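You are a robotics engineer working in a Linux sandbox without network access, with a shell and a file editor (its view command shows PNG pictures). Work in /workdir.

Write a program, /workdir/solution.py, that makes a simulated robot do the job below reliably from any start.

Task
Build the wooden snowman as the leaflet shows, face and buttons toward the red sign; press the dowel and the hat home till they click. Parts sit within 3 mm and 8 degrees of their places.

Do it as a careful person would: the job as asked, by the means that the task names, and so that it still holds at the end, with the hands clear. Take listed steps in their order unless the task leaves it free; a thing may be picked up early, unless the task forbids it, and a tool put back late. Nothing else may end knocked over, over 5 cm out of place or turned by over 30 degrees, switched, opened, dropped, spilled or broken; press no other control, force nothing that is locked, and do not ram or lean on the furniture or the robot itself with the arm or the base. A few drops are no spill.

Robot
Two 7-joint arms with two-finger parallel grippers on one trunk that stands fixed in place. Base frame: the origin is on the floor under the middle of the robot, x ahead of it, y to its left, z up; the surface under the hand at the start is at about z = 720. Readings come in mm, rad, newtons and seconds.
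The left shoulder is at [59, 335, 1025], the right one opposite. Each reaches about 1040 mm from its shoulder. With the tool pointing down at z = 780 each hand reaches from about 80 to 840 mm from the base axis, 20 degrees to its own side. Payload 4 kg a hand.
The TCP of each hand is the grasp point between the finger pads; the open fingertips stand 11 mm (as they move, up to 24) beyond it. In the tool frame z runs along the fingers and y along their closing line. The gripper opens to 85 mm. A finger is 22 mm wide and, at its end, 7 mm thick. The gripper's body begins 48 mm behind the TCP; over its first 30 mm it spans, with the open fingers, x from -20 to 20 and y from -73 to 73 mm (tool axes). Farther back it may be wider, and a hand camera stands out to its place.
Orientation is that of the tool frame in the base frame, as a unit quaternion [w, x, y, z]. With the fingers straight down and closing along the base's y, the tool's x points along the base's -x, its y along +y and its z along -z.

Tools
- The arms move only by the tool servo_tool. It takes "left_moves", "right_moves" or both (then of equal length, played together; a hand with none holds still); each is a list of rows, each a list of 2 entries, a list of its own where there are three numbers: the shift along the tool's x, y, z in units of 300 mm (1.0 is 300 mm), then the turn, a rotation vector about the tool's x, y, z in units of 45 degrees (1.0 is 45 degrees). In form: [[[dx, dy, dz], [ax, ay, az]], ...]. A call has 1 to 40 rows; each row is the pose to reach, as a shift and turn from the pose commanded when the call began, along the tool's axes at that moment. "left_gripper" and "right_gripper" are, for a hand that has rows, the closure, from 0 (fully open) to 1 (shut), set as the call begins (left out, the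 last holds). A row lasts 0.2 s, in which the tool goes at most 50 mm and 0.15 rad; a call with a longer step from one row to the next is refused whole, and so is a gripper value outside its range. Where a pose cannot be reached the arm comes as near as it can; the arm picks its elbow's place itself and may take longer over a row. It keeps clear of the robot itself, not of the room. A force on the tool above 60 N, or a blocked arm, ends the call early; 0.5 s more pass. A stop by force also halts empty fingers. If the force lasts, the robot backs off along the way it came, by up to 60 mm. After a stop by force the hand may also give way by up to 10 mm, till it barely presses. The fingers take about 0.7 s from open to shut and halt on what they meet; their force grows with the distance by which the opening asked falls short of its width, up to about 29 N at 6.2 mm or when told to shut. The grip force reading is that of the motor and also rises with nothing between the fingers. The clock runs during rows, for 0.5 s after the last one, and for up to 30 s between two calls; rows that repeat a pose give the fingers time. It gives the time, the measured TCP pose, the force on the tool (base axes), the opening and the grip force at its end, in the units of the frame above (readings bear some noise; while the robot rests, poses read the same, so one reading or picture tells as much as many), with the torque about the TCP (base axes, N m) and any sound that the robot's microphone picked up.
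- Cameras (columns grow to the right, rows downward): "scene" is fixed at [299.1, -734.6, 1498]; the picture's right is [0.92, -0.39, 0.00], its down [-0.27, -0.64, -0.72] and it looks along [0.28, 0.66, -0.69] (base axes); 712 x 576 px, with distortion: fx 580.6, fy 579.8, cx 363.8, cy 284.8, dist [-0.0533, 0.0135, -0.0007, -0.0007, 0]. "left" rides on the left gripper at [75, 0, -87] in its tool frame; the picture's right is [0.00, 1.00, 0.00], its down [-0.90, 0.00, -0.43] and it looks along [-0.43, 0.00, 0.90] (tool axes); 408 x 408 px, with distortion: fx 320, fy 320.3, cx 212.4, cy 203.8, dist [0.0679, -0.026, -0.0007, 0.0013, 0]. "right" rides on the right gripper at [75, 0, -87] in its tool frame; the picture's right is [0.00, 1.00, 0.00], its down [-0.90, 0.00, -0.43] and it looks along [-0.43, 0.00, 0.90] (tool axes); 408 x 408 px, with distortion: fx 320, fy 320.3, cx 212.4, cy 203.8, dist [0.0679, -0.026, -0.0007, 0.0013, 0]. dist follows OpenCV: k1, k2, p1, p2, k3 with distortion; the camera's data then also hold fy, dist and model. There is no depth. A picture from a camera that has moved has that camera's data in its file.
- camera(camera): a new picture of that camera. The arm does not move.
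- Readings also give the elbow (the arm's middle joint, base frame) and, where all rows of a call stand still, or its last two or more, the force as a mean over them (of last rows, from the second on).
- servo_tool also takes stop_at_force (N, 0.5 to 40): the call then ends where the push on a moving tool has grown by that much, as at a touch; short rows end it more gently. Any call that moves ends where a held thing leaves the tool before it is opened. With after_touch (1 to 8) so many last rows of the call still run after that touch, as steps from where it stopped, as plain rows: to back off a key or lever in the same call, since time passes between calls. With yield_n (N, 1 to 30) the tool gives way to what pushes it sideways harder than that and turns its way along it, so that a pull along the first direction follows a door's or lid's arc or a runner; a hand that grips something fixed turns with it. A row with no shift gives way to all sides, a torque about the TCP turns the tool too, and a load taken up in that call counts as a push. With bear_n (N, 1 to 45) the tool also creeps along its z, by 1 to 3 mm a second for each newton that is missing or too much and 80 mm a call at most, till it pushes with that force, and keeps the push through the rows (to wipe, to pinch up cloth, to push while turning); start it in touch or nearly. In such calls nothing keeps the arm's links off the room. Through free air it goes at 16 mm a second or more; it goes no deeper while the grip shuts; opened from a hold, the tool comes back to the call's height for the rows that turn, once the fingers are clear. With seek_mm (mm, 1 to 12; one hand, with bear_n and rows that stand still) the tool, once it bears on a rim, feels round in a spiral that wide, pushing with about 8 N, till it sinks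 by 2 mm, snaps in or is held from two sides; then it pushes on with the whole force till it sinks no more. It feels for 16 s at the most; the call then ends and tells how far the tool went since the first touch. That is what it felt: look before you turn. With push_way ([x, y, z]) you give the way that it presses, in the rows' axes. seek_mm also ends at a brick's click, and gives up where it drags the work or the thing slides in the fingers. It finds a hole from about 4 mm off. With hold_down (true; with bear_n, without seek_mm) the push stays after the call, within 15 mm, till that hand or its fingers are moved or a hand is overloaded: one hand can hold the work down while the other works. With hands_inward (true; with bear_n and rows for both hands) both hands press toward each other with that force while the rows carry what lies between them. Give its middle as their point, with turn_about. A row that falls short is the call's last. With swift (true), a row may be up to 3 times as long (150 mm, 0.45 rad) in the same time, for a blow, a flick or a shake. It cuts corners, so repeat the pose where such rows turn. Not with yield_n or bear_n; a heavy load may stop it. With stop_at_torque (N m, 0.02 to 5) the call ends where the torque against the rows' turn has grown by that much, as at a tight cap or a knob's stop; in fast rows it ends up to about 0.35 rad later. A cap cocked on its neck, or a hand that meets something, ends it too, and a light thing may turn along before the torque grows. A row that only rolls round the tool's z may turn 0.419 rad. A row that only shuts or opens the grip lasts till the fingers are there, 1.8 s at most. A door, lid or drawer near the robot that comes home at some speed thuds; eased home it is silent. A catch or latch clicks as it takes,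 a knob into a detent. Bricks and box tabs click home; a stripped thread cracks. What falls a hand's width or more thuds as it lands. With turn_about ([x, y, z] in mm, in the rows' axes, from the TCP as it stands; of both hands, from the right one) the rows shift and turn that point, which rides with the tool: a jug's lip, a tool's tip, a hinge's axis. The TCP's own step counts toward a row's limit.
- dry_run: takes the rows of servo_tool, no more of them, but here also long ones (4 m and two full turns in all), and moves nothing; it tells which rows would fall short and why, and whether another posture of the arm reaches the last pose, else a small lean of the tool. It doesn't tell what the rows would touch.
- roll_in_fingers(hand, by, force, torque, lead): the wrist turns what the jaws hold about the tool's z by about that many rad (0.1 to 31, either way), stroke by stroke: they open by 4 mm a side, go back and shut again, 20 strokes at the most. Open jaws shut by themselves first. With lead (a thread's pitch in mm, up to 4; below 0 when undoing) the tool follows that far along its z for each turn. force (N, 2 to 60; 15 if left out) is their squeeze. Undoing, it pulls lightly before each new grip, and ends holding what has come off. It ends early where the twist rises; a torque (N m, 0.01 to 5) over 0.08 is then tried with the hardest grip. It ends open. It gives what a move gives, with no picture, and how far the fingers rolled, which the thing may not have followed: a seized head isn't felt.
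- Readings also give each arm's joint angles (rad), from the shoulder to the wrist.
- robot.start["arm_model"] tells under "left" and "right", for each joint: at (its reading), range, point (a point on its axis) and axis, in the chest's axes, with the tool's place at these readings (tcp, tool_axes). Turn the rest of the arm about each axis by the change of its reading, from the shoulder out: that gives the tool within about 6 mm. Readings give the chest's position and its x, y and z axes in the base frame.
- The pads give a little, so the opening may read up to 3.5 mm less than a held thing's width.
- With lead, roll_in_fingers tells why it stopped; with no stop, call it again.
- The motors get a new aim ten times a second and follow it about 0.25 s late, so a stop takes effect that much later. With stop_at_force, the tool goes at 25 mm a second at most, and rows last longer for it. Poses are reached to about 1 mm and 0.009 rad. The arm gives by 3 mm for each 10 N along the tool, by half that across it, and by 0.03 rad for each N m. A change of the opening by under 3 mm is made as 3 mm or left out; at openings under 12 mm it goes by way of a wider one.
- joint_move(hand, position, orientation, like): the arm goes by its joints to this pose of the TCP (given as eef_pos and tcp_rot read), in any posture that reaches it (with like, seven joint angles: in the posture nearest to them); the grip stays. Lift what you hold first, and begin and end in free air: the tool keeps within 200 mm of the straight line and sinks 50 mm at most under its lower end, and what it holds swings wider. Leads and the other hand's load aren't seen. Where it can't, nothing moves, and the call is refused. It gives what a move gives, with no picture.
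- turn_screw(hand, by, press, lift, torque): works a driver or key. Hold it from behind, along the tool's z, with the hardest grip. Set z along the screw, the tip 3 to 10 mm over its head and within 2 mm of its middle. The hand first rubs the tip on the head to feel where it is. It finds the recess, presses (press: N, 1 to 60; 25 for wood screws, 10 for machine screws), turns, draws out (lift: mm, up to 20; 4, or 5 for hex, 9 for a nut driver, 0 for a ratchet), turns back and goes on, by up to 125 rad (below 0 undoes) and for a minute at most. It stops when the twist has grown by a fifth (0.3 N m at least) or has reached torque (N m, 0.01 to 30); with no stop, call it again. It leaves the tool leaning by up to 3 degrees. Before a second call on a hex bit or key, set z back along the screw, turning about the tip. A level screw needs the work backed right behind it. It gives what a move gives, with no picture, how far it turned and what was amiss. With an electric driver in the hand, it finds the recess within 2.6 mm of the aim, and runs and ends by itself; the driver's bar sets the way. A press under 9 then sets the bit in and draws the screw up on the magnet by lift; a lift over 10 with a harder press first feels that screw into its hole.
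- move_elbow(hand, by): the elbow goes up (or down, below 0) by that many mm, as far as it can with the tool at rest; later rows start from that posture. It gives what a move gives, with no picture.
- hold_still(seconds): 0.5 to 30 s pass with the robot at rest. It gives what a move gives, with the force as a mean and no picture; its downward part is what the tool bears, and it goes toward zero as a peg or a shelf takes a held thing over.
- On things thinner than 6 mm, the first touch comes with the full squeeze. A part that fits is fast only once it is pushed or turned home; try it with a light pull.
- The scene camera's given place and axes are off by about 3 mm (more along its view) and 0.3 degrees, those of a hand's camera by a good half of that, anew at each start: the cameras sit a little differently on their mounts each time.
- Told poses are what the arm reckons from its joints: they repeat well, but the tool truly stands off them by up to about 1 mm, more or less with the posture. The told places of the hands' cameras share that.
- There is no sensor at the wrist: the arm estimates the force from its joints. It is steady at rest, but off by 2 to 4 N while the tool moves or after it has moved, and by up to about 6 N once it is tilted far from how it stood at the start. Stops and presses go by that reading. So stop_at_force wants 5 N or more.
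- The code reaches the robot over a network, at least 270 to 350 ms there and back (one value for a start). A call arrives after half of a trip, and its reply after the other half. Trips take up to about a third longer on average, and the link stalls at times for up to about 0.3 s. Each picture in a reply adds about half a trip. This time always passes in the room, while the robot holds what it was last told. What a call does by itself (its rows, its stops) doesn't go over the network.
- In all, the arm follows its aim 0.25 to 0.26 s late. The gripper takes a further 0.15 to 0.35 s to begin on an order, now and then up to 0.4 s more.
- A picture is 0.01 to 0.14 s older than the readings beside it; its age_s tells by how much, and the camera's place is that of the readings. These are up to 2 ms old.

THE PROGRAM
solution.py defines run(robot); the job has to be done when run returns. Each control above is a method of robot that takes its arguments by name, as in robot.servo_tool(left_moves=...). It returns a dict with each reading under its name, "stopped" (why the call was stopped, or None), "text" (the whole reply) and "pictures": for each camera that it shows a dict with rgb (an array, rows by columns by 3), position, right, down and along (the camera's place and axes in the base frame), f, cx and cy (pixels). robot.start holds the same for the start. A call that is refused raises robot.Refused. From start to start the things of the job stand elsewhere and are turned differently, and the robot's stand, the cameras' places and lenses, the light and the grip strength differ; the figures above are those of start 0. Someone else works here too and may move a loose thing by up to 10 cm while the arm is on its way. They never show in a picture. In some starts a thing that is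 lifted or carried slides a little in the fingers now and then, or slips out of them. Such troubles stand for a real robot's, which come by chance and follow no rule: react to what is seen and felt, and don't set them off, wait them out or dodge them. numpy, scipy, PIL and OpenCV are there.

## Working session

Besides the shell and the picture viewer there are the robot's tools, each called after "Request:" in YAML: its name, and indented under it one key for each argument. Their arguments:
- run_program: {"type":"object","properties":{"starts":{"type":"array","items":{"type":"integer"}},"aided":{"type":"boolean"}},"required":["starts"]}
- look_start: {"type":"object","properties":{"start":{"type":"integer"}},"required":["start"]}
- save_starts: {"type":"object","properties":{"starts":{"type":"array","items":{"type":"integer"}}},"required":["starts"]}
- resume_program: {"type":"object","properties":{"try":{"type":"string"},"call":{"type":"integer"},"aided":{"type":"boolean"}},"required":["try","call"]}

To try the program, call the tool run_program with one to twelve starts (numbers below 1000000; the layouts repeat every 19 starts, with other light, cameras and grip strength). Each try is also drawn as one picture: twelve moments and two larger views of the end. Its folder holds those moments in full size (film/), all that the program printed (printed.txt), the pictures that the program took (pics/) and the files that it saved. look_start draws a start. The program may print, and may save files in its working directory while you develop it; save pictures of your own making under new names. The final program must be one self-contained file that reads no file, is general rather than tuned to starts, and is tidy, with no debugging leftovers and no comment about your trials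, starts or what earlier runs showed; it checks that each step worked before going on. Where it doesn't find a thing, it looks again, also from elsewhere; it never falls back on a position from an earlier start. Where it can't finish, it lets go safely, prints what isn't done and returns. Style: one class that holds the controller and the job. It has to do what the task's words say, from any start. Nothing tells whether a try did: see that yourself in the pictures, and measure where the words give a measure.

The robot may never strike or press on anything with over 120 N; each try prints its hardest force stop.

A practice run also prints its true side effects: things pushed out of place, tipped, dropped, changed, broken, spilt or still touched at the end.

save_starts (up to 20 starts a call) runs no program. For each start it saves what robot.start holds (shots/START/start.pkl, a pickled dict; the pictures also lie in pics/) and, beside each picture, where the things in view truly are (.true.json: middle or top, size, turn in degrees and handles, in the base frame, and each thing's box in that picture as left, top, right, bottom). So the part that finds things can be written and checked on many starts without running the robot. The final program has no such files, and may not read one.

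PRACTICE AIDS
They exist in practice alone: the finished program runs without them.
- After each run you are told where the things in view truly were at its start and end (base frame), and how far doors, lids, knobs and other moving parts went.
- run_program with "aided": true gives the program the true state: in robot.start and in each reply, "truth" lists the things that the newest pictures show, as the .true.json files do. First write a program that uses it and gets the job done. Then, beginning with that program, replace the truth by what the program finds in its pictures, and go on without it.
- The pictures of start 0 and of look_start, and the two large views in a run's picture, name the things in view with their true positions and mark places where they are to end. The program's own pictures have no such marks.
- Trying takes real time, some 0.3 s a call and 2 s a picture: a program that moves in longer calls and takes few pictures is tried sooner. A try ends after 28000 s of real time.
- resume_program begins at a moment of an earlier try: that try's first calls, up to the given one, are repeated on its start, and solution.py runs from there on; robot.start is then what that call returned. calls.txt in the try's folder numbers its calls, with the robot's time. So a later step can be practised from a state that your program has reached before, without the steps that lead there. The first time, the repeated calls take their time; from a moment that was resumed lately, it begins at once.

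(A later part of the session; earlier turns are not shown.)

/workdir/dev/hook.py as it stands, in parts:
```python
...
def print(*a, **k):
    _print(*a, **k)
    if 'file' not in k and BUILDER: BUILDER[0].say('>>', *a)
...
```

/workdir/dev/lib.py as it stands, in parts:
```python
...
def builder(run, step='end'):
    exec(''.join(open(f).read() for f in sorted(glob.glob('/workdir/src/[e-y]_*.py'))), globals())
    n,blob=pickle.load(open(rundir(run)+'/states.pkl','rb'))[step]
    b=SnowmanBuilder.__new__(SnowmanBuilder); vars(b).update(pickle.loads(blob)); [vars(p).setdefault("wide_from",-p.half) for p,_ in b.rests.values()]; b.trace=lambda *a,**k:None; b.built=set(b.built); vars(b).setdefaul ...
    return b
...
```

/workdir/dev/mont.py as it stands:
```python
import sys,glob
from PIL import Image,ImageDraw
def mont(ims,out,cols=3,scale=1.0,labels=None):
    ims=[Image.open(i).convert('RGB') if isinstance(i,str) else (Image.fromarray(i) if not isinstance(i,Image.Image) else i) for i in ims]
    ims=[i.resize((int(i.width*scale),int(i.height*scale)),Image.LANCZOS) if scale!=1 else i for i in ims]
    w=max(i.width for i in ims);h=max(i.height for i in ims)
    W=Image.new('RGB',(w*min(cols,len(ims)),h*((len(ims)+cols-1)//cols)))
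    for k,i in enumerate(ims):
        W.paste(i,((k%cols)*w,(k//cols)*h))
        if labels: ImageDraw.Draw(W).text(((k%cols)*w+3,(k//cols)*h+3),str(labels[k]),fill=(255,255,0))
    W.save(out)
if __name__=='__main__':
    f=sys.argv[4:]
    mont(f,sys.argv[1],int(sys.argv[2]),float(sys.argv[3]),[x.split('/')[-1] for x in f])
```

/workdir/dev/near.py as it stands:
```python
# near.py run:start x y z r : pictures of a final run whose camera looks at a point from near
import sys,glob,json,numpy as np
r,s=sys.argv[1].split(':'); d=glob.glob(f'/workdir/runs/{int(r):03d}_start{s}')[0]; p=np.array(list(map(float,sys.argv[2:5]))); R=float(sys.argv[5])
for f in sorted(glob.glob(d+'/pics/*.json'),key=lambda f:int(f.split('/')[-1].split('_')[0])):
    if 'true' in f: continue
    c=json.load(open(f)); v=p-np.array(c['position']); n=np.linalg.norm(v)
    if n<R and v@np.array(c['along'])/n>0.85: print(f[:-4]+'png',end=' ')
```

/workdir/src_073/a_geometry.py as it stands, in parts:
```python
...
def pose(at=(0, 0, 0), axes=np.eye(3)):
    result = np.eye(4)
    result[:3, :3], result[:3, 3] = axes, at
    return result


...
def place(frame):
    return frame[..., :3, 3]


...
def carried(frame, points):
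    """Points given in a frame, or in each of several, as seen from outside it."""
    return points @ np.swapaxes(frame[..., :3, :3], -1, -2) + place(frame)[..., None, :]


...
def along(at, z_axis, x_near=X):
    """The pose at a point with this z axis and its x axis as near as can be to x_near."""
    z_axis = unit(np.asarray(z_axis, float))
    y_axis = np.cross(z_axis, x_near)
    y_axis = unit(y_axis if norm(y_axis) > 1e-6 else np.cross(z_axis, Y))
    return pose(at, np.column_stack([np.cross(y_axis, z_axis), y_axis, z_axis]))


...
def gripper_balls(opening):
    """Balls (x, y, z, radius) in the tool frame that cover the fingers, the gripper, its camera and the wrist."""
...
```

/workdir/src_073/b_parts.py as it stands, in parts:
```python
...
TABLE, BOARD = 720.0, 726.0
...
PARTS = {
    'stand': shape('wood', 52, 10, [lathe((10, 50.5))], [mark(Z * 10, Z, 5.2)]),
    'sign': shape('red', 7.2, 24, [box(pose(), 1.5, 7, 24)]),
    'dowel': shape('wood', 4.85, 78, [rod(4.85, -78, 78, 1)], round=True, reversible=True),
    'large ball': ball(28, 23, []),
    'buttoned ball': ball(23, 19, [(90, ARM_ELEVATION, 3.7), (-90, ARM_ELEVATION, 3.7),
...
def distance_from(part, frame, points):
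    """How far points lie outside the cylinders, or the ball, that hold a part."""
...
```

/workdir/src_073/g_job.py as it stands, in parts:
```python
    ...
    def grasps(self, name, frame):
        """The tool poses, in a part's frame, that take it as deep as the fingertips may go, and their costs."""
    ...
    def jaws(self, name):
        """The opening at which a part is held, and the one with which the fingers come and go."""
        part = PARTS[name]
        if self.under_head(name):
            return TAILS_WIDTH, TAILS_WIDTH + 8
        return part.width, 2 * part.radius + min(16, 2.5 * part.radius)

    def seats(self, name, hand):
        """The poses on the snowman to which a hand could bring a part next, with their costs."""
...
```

```bash
cd /workdir && cat > dev/t_nose2.py <<'E'
exec(open('/workdir/dev/lib.py').read())
for d in ['47:57','55:221','61:228','47:55','55:212']:
    b=builder(d,'nose'); b.prodded=set(); b.tried=[]
    lying=along((520,100,BOARD+5.5),X,Z)
    tools,costs=b.grasps('nose',lying)
    target=b.seats('nose','right')[0][0]
    print(d,{k:(place(b.where[k])-place(b.where['head'])).round(1).tolist() for k in ('brim','crown','scarf','buttoned ball')})
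    for back in (0,2,4):
      for t in tools[:1]:
        at=target@pose(Z*back)@t
        for o in b.jaws('nose'):
            B=gripper_balls(o); P=carried(at,B[:,:3])
            print('   ',back,round(o),{n:(round(float((distance_from(PARTS[n],f,P)-B[:,3]+2*PARTS[n].soft).min()),1),int((distance_from(PARTS[n],f,P)-B[:,3]).argmin())) for n,f in b.where.items() if n in ('head','brim','scarf','buttoned ball','large ball','crown')})
print(gripper_balls(11).round(1)[9:22])
E
python dev/t_nose2.py; grep -h "pushed nose" runs/06[345]_*/trace.txt | cut -c1-70
```

```text
47:57 {'brim': [-1.6, -0.8, 18.5], 'crown': [-0.3, -0.6, 35.5], 'scarf': [-0.8, -1.4, -20.0], 'buttoned ball': [-0.4, -1.0, -43.0]}
    0 11 {'large ball': (49.9, 23), 'buttoned ball': (17.7, 23), 'scarf': (8.9, 23), 'head': (7.0, 23), 'brim': (1.6, 10), 'crown': (12.6, 11)}
    0 25 {'large ball': (44.3, 23), 'buttoned ball': (13.7, 23), 'scarf': (6.4, 23), 'head': (9.7, 23), 'brim': (-0.1, 10), 'crown': (10.0, 10)}
    2 11 {'large ball': (50.2, 23), 'buttoned ball': (18.9, 23), 'scarf': (10.3, 23), 'head': (8.9, 23), 'brim': (3.1, 10), 'crown': (14.4, 11)}
    2 25 {'large ball': (45.0, 23), 'buttoned ball': (15.1, 23), 'scarf': (8.3, 23), 'head': (11.5, 23), 'brim': (1.9, 10), 'crown': (11.9, 10)}
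    4 11 {'large ball': (50.9, 23), 'buttoned ball': (20.3, 23), 'scarf': (12.0, 23), 'head': (10.8, 23), 'brim': (4.9, 10), 'crown': (16.2, 11)}
    4 25 {'large ball': (45.8, 23), 'buttoned ball': (16.6, 23), 'scarf': (10.3, 23), 'head': (13.2, 23), 'brim': (3.9, 10), 'crown': (13.8, 10)}
55:221 {'brim': [-1.7, 1.9, 18.5], 'crown': [-2.0, 1.6, 35.3], 'scarf': [-1.8, 0.0, -20.0], 'buttoned ball': [-0.5, 0.9, -43.0]}
    0 11 {'large ball': (49.9, 23), 'buttoned ball': (17.7, 23), 'scarf': (8.3, 23), 'head': (7.0, 23), 'brim': (1.9, 10), 'crown': (11.9, 10)}
    0 25 {'large ball': (44.2, 23), 'buttoned ball': (13.9, 23), 'scarf': (5.8, 23), 'head': (9.7, 23), 'brim': (-0.1, 10), 'crown': (8.4, 10)}
    2 11 {'large ball': (50.0, 23), 'buttoned ball': (19.0, 23), 'scarf': (9.7, 23), 'head': (8.9, 23), 'brim': (3.4, 10), 'crown': (13.4, 10)}
    2 25 {'large ball': (45.0, 23), 'buttoned ball': (15.3, 23), 'scarf': (7.7, 23), 'head': (11.5, 23), 'brim': (1.9, 10), 'crown': (10.3, 10)}
    4 11 {'large ball': (50.7, 23), 'buttoned ball': (20.3, 23), 'scarf': (11.2, 23), 'head': (10.8, 23), 'brim': (5.1, 10), 'crown': (15.0, 10)}
    4 25 {'large ball': (45.7, 23), 'buttoned ball': (16.7, 23), 'scarf': (9.6, 23), 'head': (13.2, 23), 'brim': (3.9, 10), 'crown': (12.3, 10)}
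61:228 {'brim': [1.0, 2.6, 18.5], 'crown': [0.8, 1.5, 35.4], 'scarf': [0.6, 2.1, -20.0], 'buttoned ball': [0.7, 1.2, -43.0]}
    0 11 {'large ball': (49.9, 23), 'buttoned ball': (17.1, 23), 'scarf': (8.0, 23), 'head': (7.0, 23), 'brim': (1.0, 10), 'crown': (11.6, 11)}
    0 25 {'large ball': (44.3, 23), 'buttoned ball': (13.1, 23), 'scarf': (5.3, 23), 'head': (9.7, 23), 'brim': (-1.3, 10), 'crown': (8.7, 10)}
    2 11 {'large ball': (50.1, 23), 'buttoned ball': (18.3, 23), 'scarf': (9.4, 23), 'head': (8.9, 23), 'brim': (2.3, 10), 'crown': (13.4, 11)}
    2 25 {'large ball': (45.1, 23), 'buttoned ball': (14.5, 23), 'scarf': (7.2, 23), 'head': (11.5, 23), 'brim': (0.7, 10), 'crown': (10.7, 10)}
    4 11 {'large ball': (50.9, 23), 'buttoned ball': (19.6, 23), 'scarf': (10.9, 23), 'head': (10.8, 23), 'brim': (3.9, 10), 'crown': (15.2, 11)}
    4 25 {'large ball': (45.8, 23), 'buttoned ball': (15.9, 23), 'scarf': (9.2, 23), 'head': (13.2, 9), 'brim': (2.7, 10), 'crown': (12.6, 10)}
47:55 {'brim': [2.7, 1.7, 18.5], 'crown': [1.1, -1.5, 35.1], 'scarf': [0.3, 0.4, -20.0], 'buttoned ball': [0.5, 0.2, -43.0]}
    0 11 {'large ball': (50.1, 23), 'buttoned ball': (18.2, 23), 'scarf': (9.8, 23), 'head': (7.0, 23), 'brim': (5.4, 10), 'crown': (13.5, 11)}
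    0 25 {'large ball': (45.0, 23), 'buttoned ball': (14.5, 23), 'scarf': (7.9, 23), 'head': (9.7, 23), 'brim': (4.2, 10), 'crown': (11.8, 10)}
    2 11 {'large ball': (50.8, 23), 'buttoned ball': (19.5, 23), 'scarf': (11.4, 23), 'head': (8.9, 23), 'brim': (7.2, 10), 'crown': (15.3, 11)}
    2 25 {'large ball': (45.8, 23), 'buttoned ball': (15.9, 23), 'scarf': (9.8, 23), 'head': (11.5, 23), 'brim': (6.2, 10), 'crown': (13.7, 10)}
    4 11 {'large ball': (51.5, 23), 'buttoned ball': (20.9, 23), 'scarf': (13.0, 23), 'head': (10.8, 23), 'brim': (9.1, 10), 'crown': (17.2, 11)}
    4 25 {'large ball': (46.6, 23), 'buttoned ball': (17.3, 23), 'scarf': (11.7, 23), 'head': (13.2, 23), 'brim': (8.2, 10), 'crown': (15.7, 10)}
55:212 {'brim': [-0.9, 0.5, 18.5], 'crown': [-0.3, -0.7, 34.7], 'scarf': [1.0, 0.4, -20.0], 'buttoned ball': [0.4, 0.7, -43.0]}
    0 11 {'large ball': (49.9, 23), 'buttoned ball': (18.3, 23), 'scarf': (10.3, 23), 'head': (7.0, 23), 'brim': (2.3, 10), 'crown': (12.3, 11)}
    0 25 {'large ball': (44.5, 23), 'buttoned ball': (14.5, 23), 'scarf': (8.5, 23), 'head': (9.7, 23), 'brim': (0.6, 10), 'crown': (9.8, 10)}
    2 11 {'large ball': (50.3, 23), 'buttoned ball': (19.6, 23), 'scarf': (11.9, 23), 'head': (8.9, 23), 'brim': (3.9, 10), 'crown': (14.1, 11)}
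    2 25 {'large ball': (45.2, 23), 'buttoned ball': (15.9, 23), 'scarf': (10.4, 23), 'head': (11.5, 23), 'brim': (2.6, 10), 'crown': (11.8, 10)}
    4 11 {'large ball': (51.1, 23), 'buttoned ball': (20.9, 23), 'scarf': (13.6, 23), 'head': (10.8, 23), 'brim': (5.6, 10), 'crown': (15.9, 11)}
    4 25 {'large ball': (46.0, 23), 'buttoned ball': (17.4, 23), 'scarf': (12.3, 23), 'head': (13.2, 23), 'brim': (4.6, 10), 'crown': (13.7, 10)}
[[ -7.5   9.   21.2   3.5]
 [ -7.5   9.   10.7   3.5]
 [ -7.5   9.   -0.3   3.5]
 [  0.    9.   21.2   3.5]
 [  0.    9.   10.7   3.5]
 [  0.    9.   -0.3   3.5]
 [  7.5   9.   21.2   3.5]
 [  7.5   9.   10.7   3.5]
 [  7.5   9.   -0.3   3.5]
 [  0.   18.5 -19.3  14. ]
 [  0.   28.8 -42.   18. ]
 [  0.   50.6 -62.   20. ]
 [  0.   25.  -69.   20. ]]
[420 832s]   pushed nose short -6.4 clicks 2
[424 837s]   pushed nose short -10.6 clicks 2
[442 884s]   pushed nose short 65.5 clicks 2
[684 1434s]   pushed nose short 65.5 clicks 4
[462 898s]   pushed nose short -6.7 clicks 2
[467 904s]   pushed nose short -12.2 clicks 2
[487 957s]   pushed nose short 65.7 clicks 2
[439 882s]   pushed nose short -7.6 clicks 2
[443 887s]   pushed nose short -11.6 clicks 2
[461 933s]   pushed nose short 65.6 clicks 2
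[672 1433s]   pushed nose short 65.6 clicks 4
```

```bash
cd /workdir && P=runs/073_start261; ls $P/pics/*.png | sed 's/.*\///; s/_.*//' | sort -n | tail -n +4 > /tmp/a; grep camera $P/calls.txt | awk '{print $1, $2}' > /tmp/b; paste /tmp/a /tmp/b | awk '$2>=380 && $2<=560' | tr '\n\t' '; '; python dev/near.py 73:261 585 205 742 220 | sed 's/\/workdir.runs.073_start261.pics.//g' | cut -c1-200
```

```text
436 389 699.6;438 391 703.4;443 395 714.3;445 397 717.7;447 399 720.8;451 403 732.3;458 410 742.6;469 420 756.5;471 422 760.8;474 425 768.1;478 429 778.8;488 438 800.9;491 441 809.5;546 494 890.1;548 496 894.0;551 499 903.6;553 501 911.8;555 503 914.4;558 506 924.1;562 509 930.4;564 511 934.8;566 513 938.0;568 515 941.3;570 517 951.6;572 519 955.4;574 521 958.5;576 523 962.5;578 525 967.1;583 529 984.2;585 531 988.1;587 533 994.6;589 535 997.5;591 537 1000.7;593 539 1011.5;595 541 1015.3;597 543 1019.9;599 545 1023.3;601 547 1027.2;604 549 1038.4;606 551 1041.5;608 553 1046.8;612 557 1055.1;615 560 1063.8;129_left.png 445_left.png 447_left.png 451_right.png 474_left.png 
```

```bash
cd /workdir && P=runs/073_start261/pics; F=$(ls $P/*.png | awk -F/ '{split($NF,a,"_"); if (a[1]+0>=458 && a[1]+0<=564) print}'); python dev/mont.py /tmp/m.png 5 0.7 $F;  awk '$1>=438 && $1<=512' runs/073_start261/calls.txt | awk '{printf "%s:%s%s ", $1, $2, substr($4,1,1)}'
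```

```text
438:800.9c 439:803.6s 440:809.2s 441:809.5c 442:811.9s 443:815.3s 444:816.5s 445:817.7s 446:818.8s 447:820.0s 448:821.2s 449:822.4s 450:823.5s 451:824.7s 452:825.9s 453:827.0s 454:828.4s 455:829.6s 456:830.8s 457:831.9s 458:833.1s 459:834.3s 460:835.4s 461:837.6s 462:838.7s 463:839.9s 464:841.1s 465:842.3s 466:843.4s 467:844.6s 468:846.0s 469:847.1s 470:848.3s 471:849.5s 472:850.7s 473:851.8s 474:853.0s 475:854.4s 476:855.6s 477:856.7s 478:857.9s 479:859.1s 480:860.2s 481:861.4s 482:862.6s 483:863.8s 484:864.9s 485:866.5s 486:868.3s 487:869.7s 488:871.4s 489:875.9s 490:877.9s 491:880.0s 492:887.5j 493:889.8s 494:890.1c 495:893.7s 496:894.0c 497:900.8s 498:903.4s 499:903.6c 500:911.5s 501:911.8c 502:914.2s 503:914.4c 504:921.3s 505:923.9s 506:924.1c 507:926.4s 508:930.1s 509:930.4c 510:934.5s 511:934.8c 512:937.7s 
```

View /tmp/m.png

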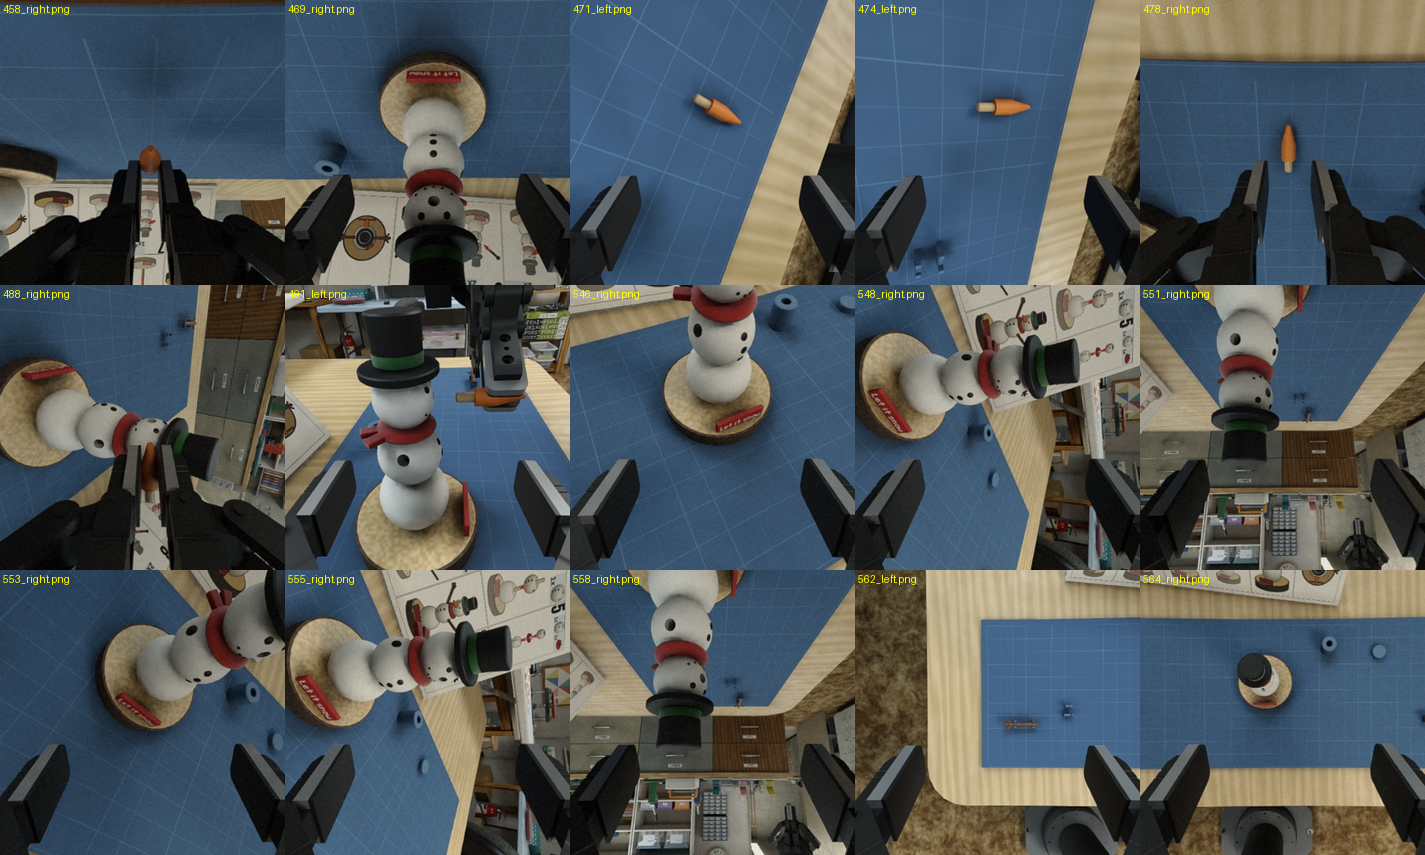

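```bash
cd /workdir && cat > solution.py <<'E'
def run(robot):
    s = robot.start
    print({k: v for k, v in s.items() if k.endswith(('eef_pos', 'rot', 'ft_force', 'width'))})
    seen = {}
    for cam in ('scene', 'left', 'right'):
        for t in robot.camera(camera=cam).get('truth', []):
            seen[t['name']] = t
    for n, t in seen.items():
        if any(w in n for w in ('nose', 'head', 'brim', 'buttoned', 'stand')):
            print(n, t['centre'], t['yaw'], t['tilt'])
E
```

```text
(no output)
```

Request:
resume_program:
  try: "073_start261"
  call: 460
  aided: true

```text
start 261: the program ran to its end; ended at 837 s after 3 calls; force stops 0; side effects: snow crown is still touched; snow nose is still touched; picture: runs/074_start261/film.png
truly, at the start (base frame, mm): large ball middle [666.0, 128.0, 749.0], turned 78.0 degrees; buttoned ball middle [595.0, -299.0, 745.0], turned 8.0 degrees; felt scarf middle [513.0, 346.0, 730.0], turned -103.0 degrees; snowman head middle [637.0, 40.0, 742.0], turned -106.0 degrees; hat brim middle [705.0, -285.0, 737.0], turned -90.0 degrees; carrot nose middle [585.0, 205.0, 742.0], turned 180.0 degrees; twig arm middle [565.0, 297.0, 742.0], turned 90.0 degrees; twig arm middle [575.0, -397.0, 742.0], turned -90.0 degrees; long dowel middle [715.0, -185.0, 804.0], turned 180.0 degrees; hat crown middle [677.0, -346.0, 739.0], turned -74.0 degrees; log stand middle [645.0, -65.0, 743.0], turned -90.0 degrees; snowman project board middle [625.0, -65.0, 738.0], turned -90.0 degrees
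truly, at the end (base frame, mm): large ball middle [645.0, -65.0, 769.0], turned 79.0 degrees; buttoned ball middle [646.0, -64.0, 811.0], turned -86.0 degrees; felt scarf middle [650.0, -62.0, 834.0], turned -86.0 degrees; snowman head middle [646.0, -63.0, 854.0], turned -83.0 degrees; hat brim middle [645.0, -63.0, 872.0], turned 158.0 degrees; carrot nose middle [608.0, -69.0, 853.0], turned -180.0 degrees; twig arm middle [565.0, 297.0, 742.0], turned 90.0 degrees; log stand middle [646.0, -65.0, 743.0], turned -90.0 degrees; snowman project board middle [625.0, -65.0, 738.0], turned -90.0 degrees; snowman leaflet middle [917.0, -10.0, 853.0], turned -97.0 degrees
{'left_eef_pos': [644.2, -55.5, 924.8], 'left_tcp_rot': [0.233, 0.734, -0.561, 0.305], 'left_ft_force': [0.1, -0.5, 10.9], 'left_gripper_width': 0.0, 'right_eef_pos': [600.0, -87.4, 862.5], 'right_tcp_rot': [0.006, -0.001, 0.864, 0.503], 'right_ft_force': [-1.2, 0.4, 1.2], 'right_gripper_width': 10.2}
buttoned ball [646.0, -64.0, 811.0] -86.0 0
snowman head [646.0, -63.0, 854.0] -83.0 1
hat brim [645.0, -63.0, 872.0] 158.0 1
carrot nose [608.0, -69.0, 853.0] -180.0 60
log stand [646.0, -65.0, 743.0] -90.0 0
```

```bash
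cd /workdir; ls; wc -l src/*; cat dev/build.sh
```

```text
dev
pics
runs
shots
simout
solution.py
src
src_046
src_047
src_051
src_055
src_062
src_068
src_073
start0
v
   239 src/a_geometry.py
   205 src/b_parts.py
   410 src/c_vision.py
   299 src/e_motion.py
   234 src/f_look.py
   650 src/g_job.py
     4 src/z_run.py
  2041 total
#!/bin/bash
# build.sh            -> final program ; build.sh X.py -> dev program
cd /workdir
if [ -z "$1" ]; then cat src/*.py | grep -v "^ *self\.trace" > solution.py; else cat $(ls src/*.py | grep -v z_run) dev/hook.py "$@" > solution.py; fi
python -c "import ast;ast.parse(open('solution.py').read())" && wc -l solution.py
```

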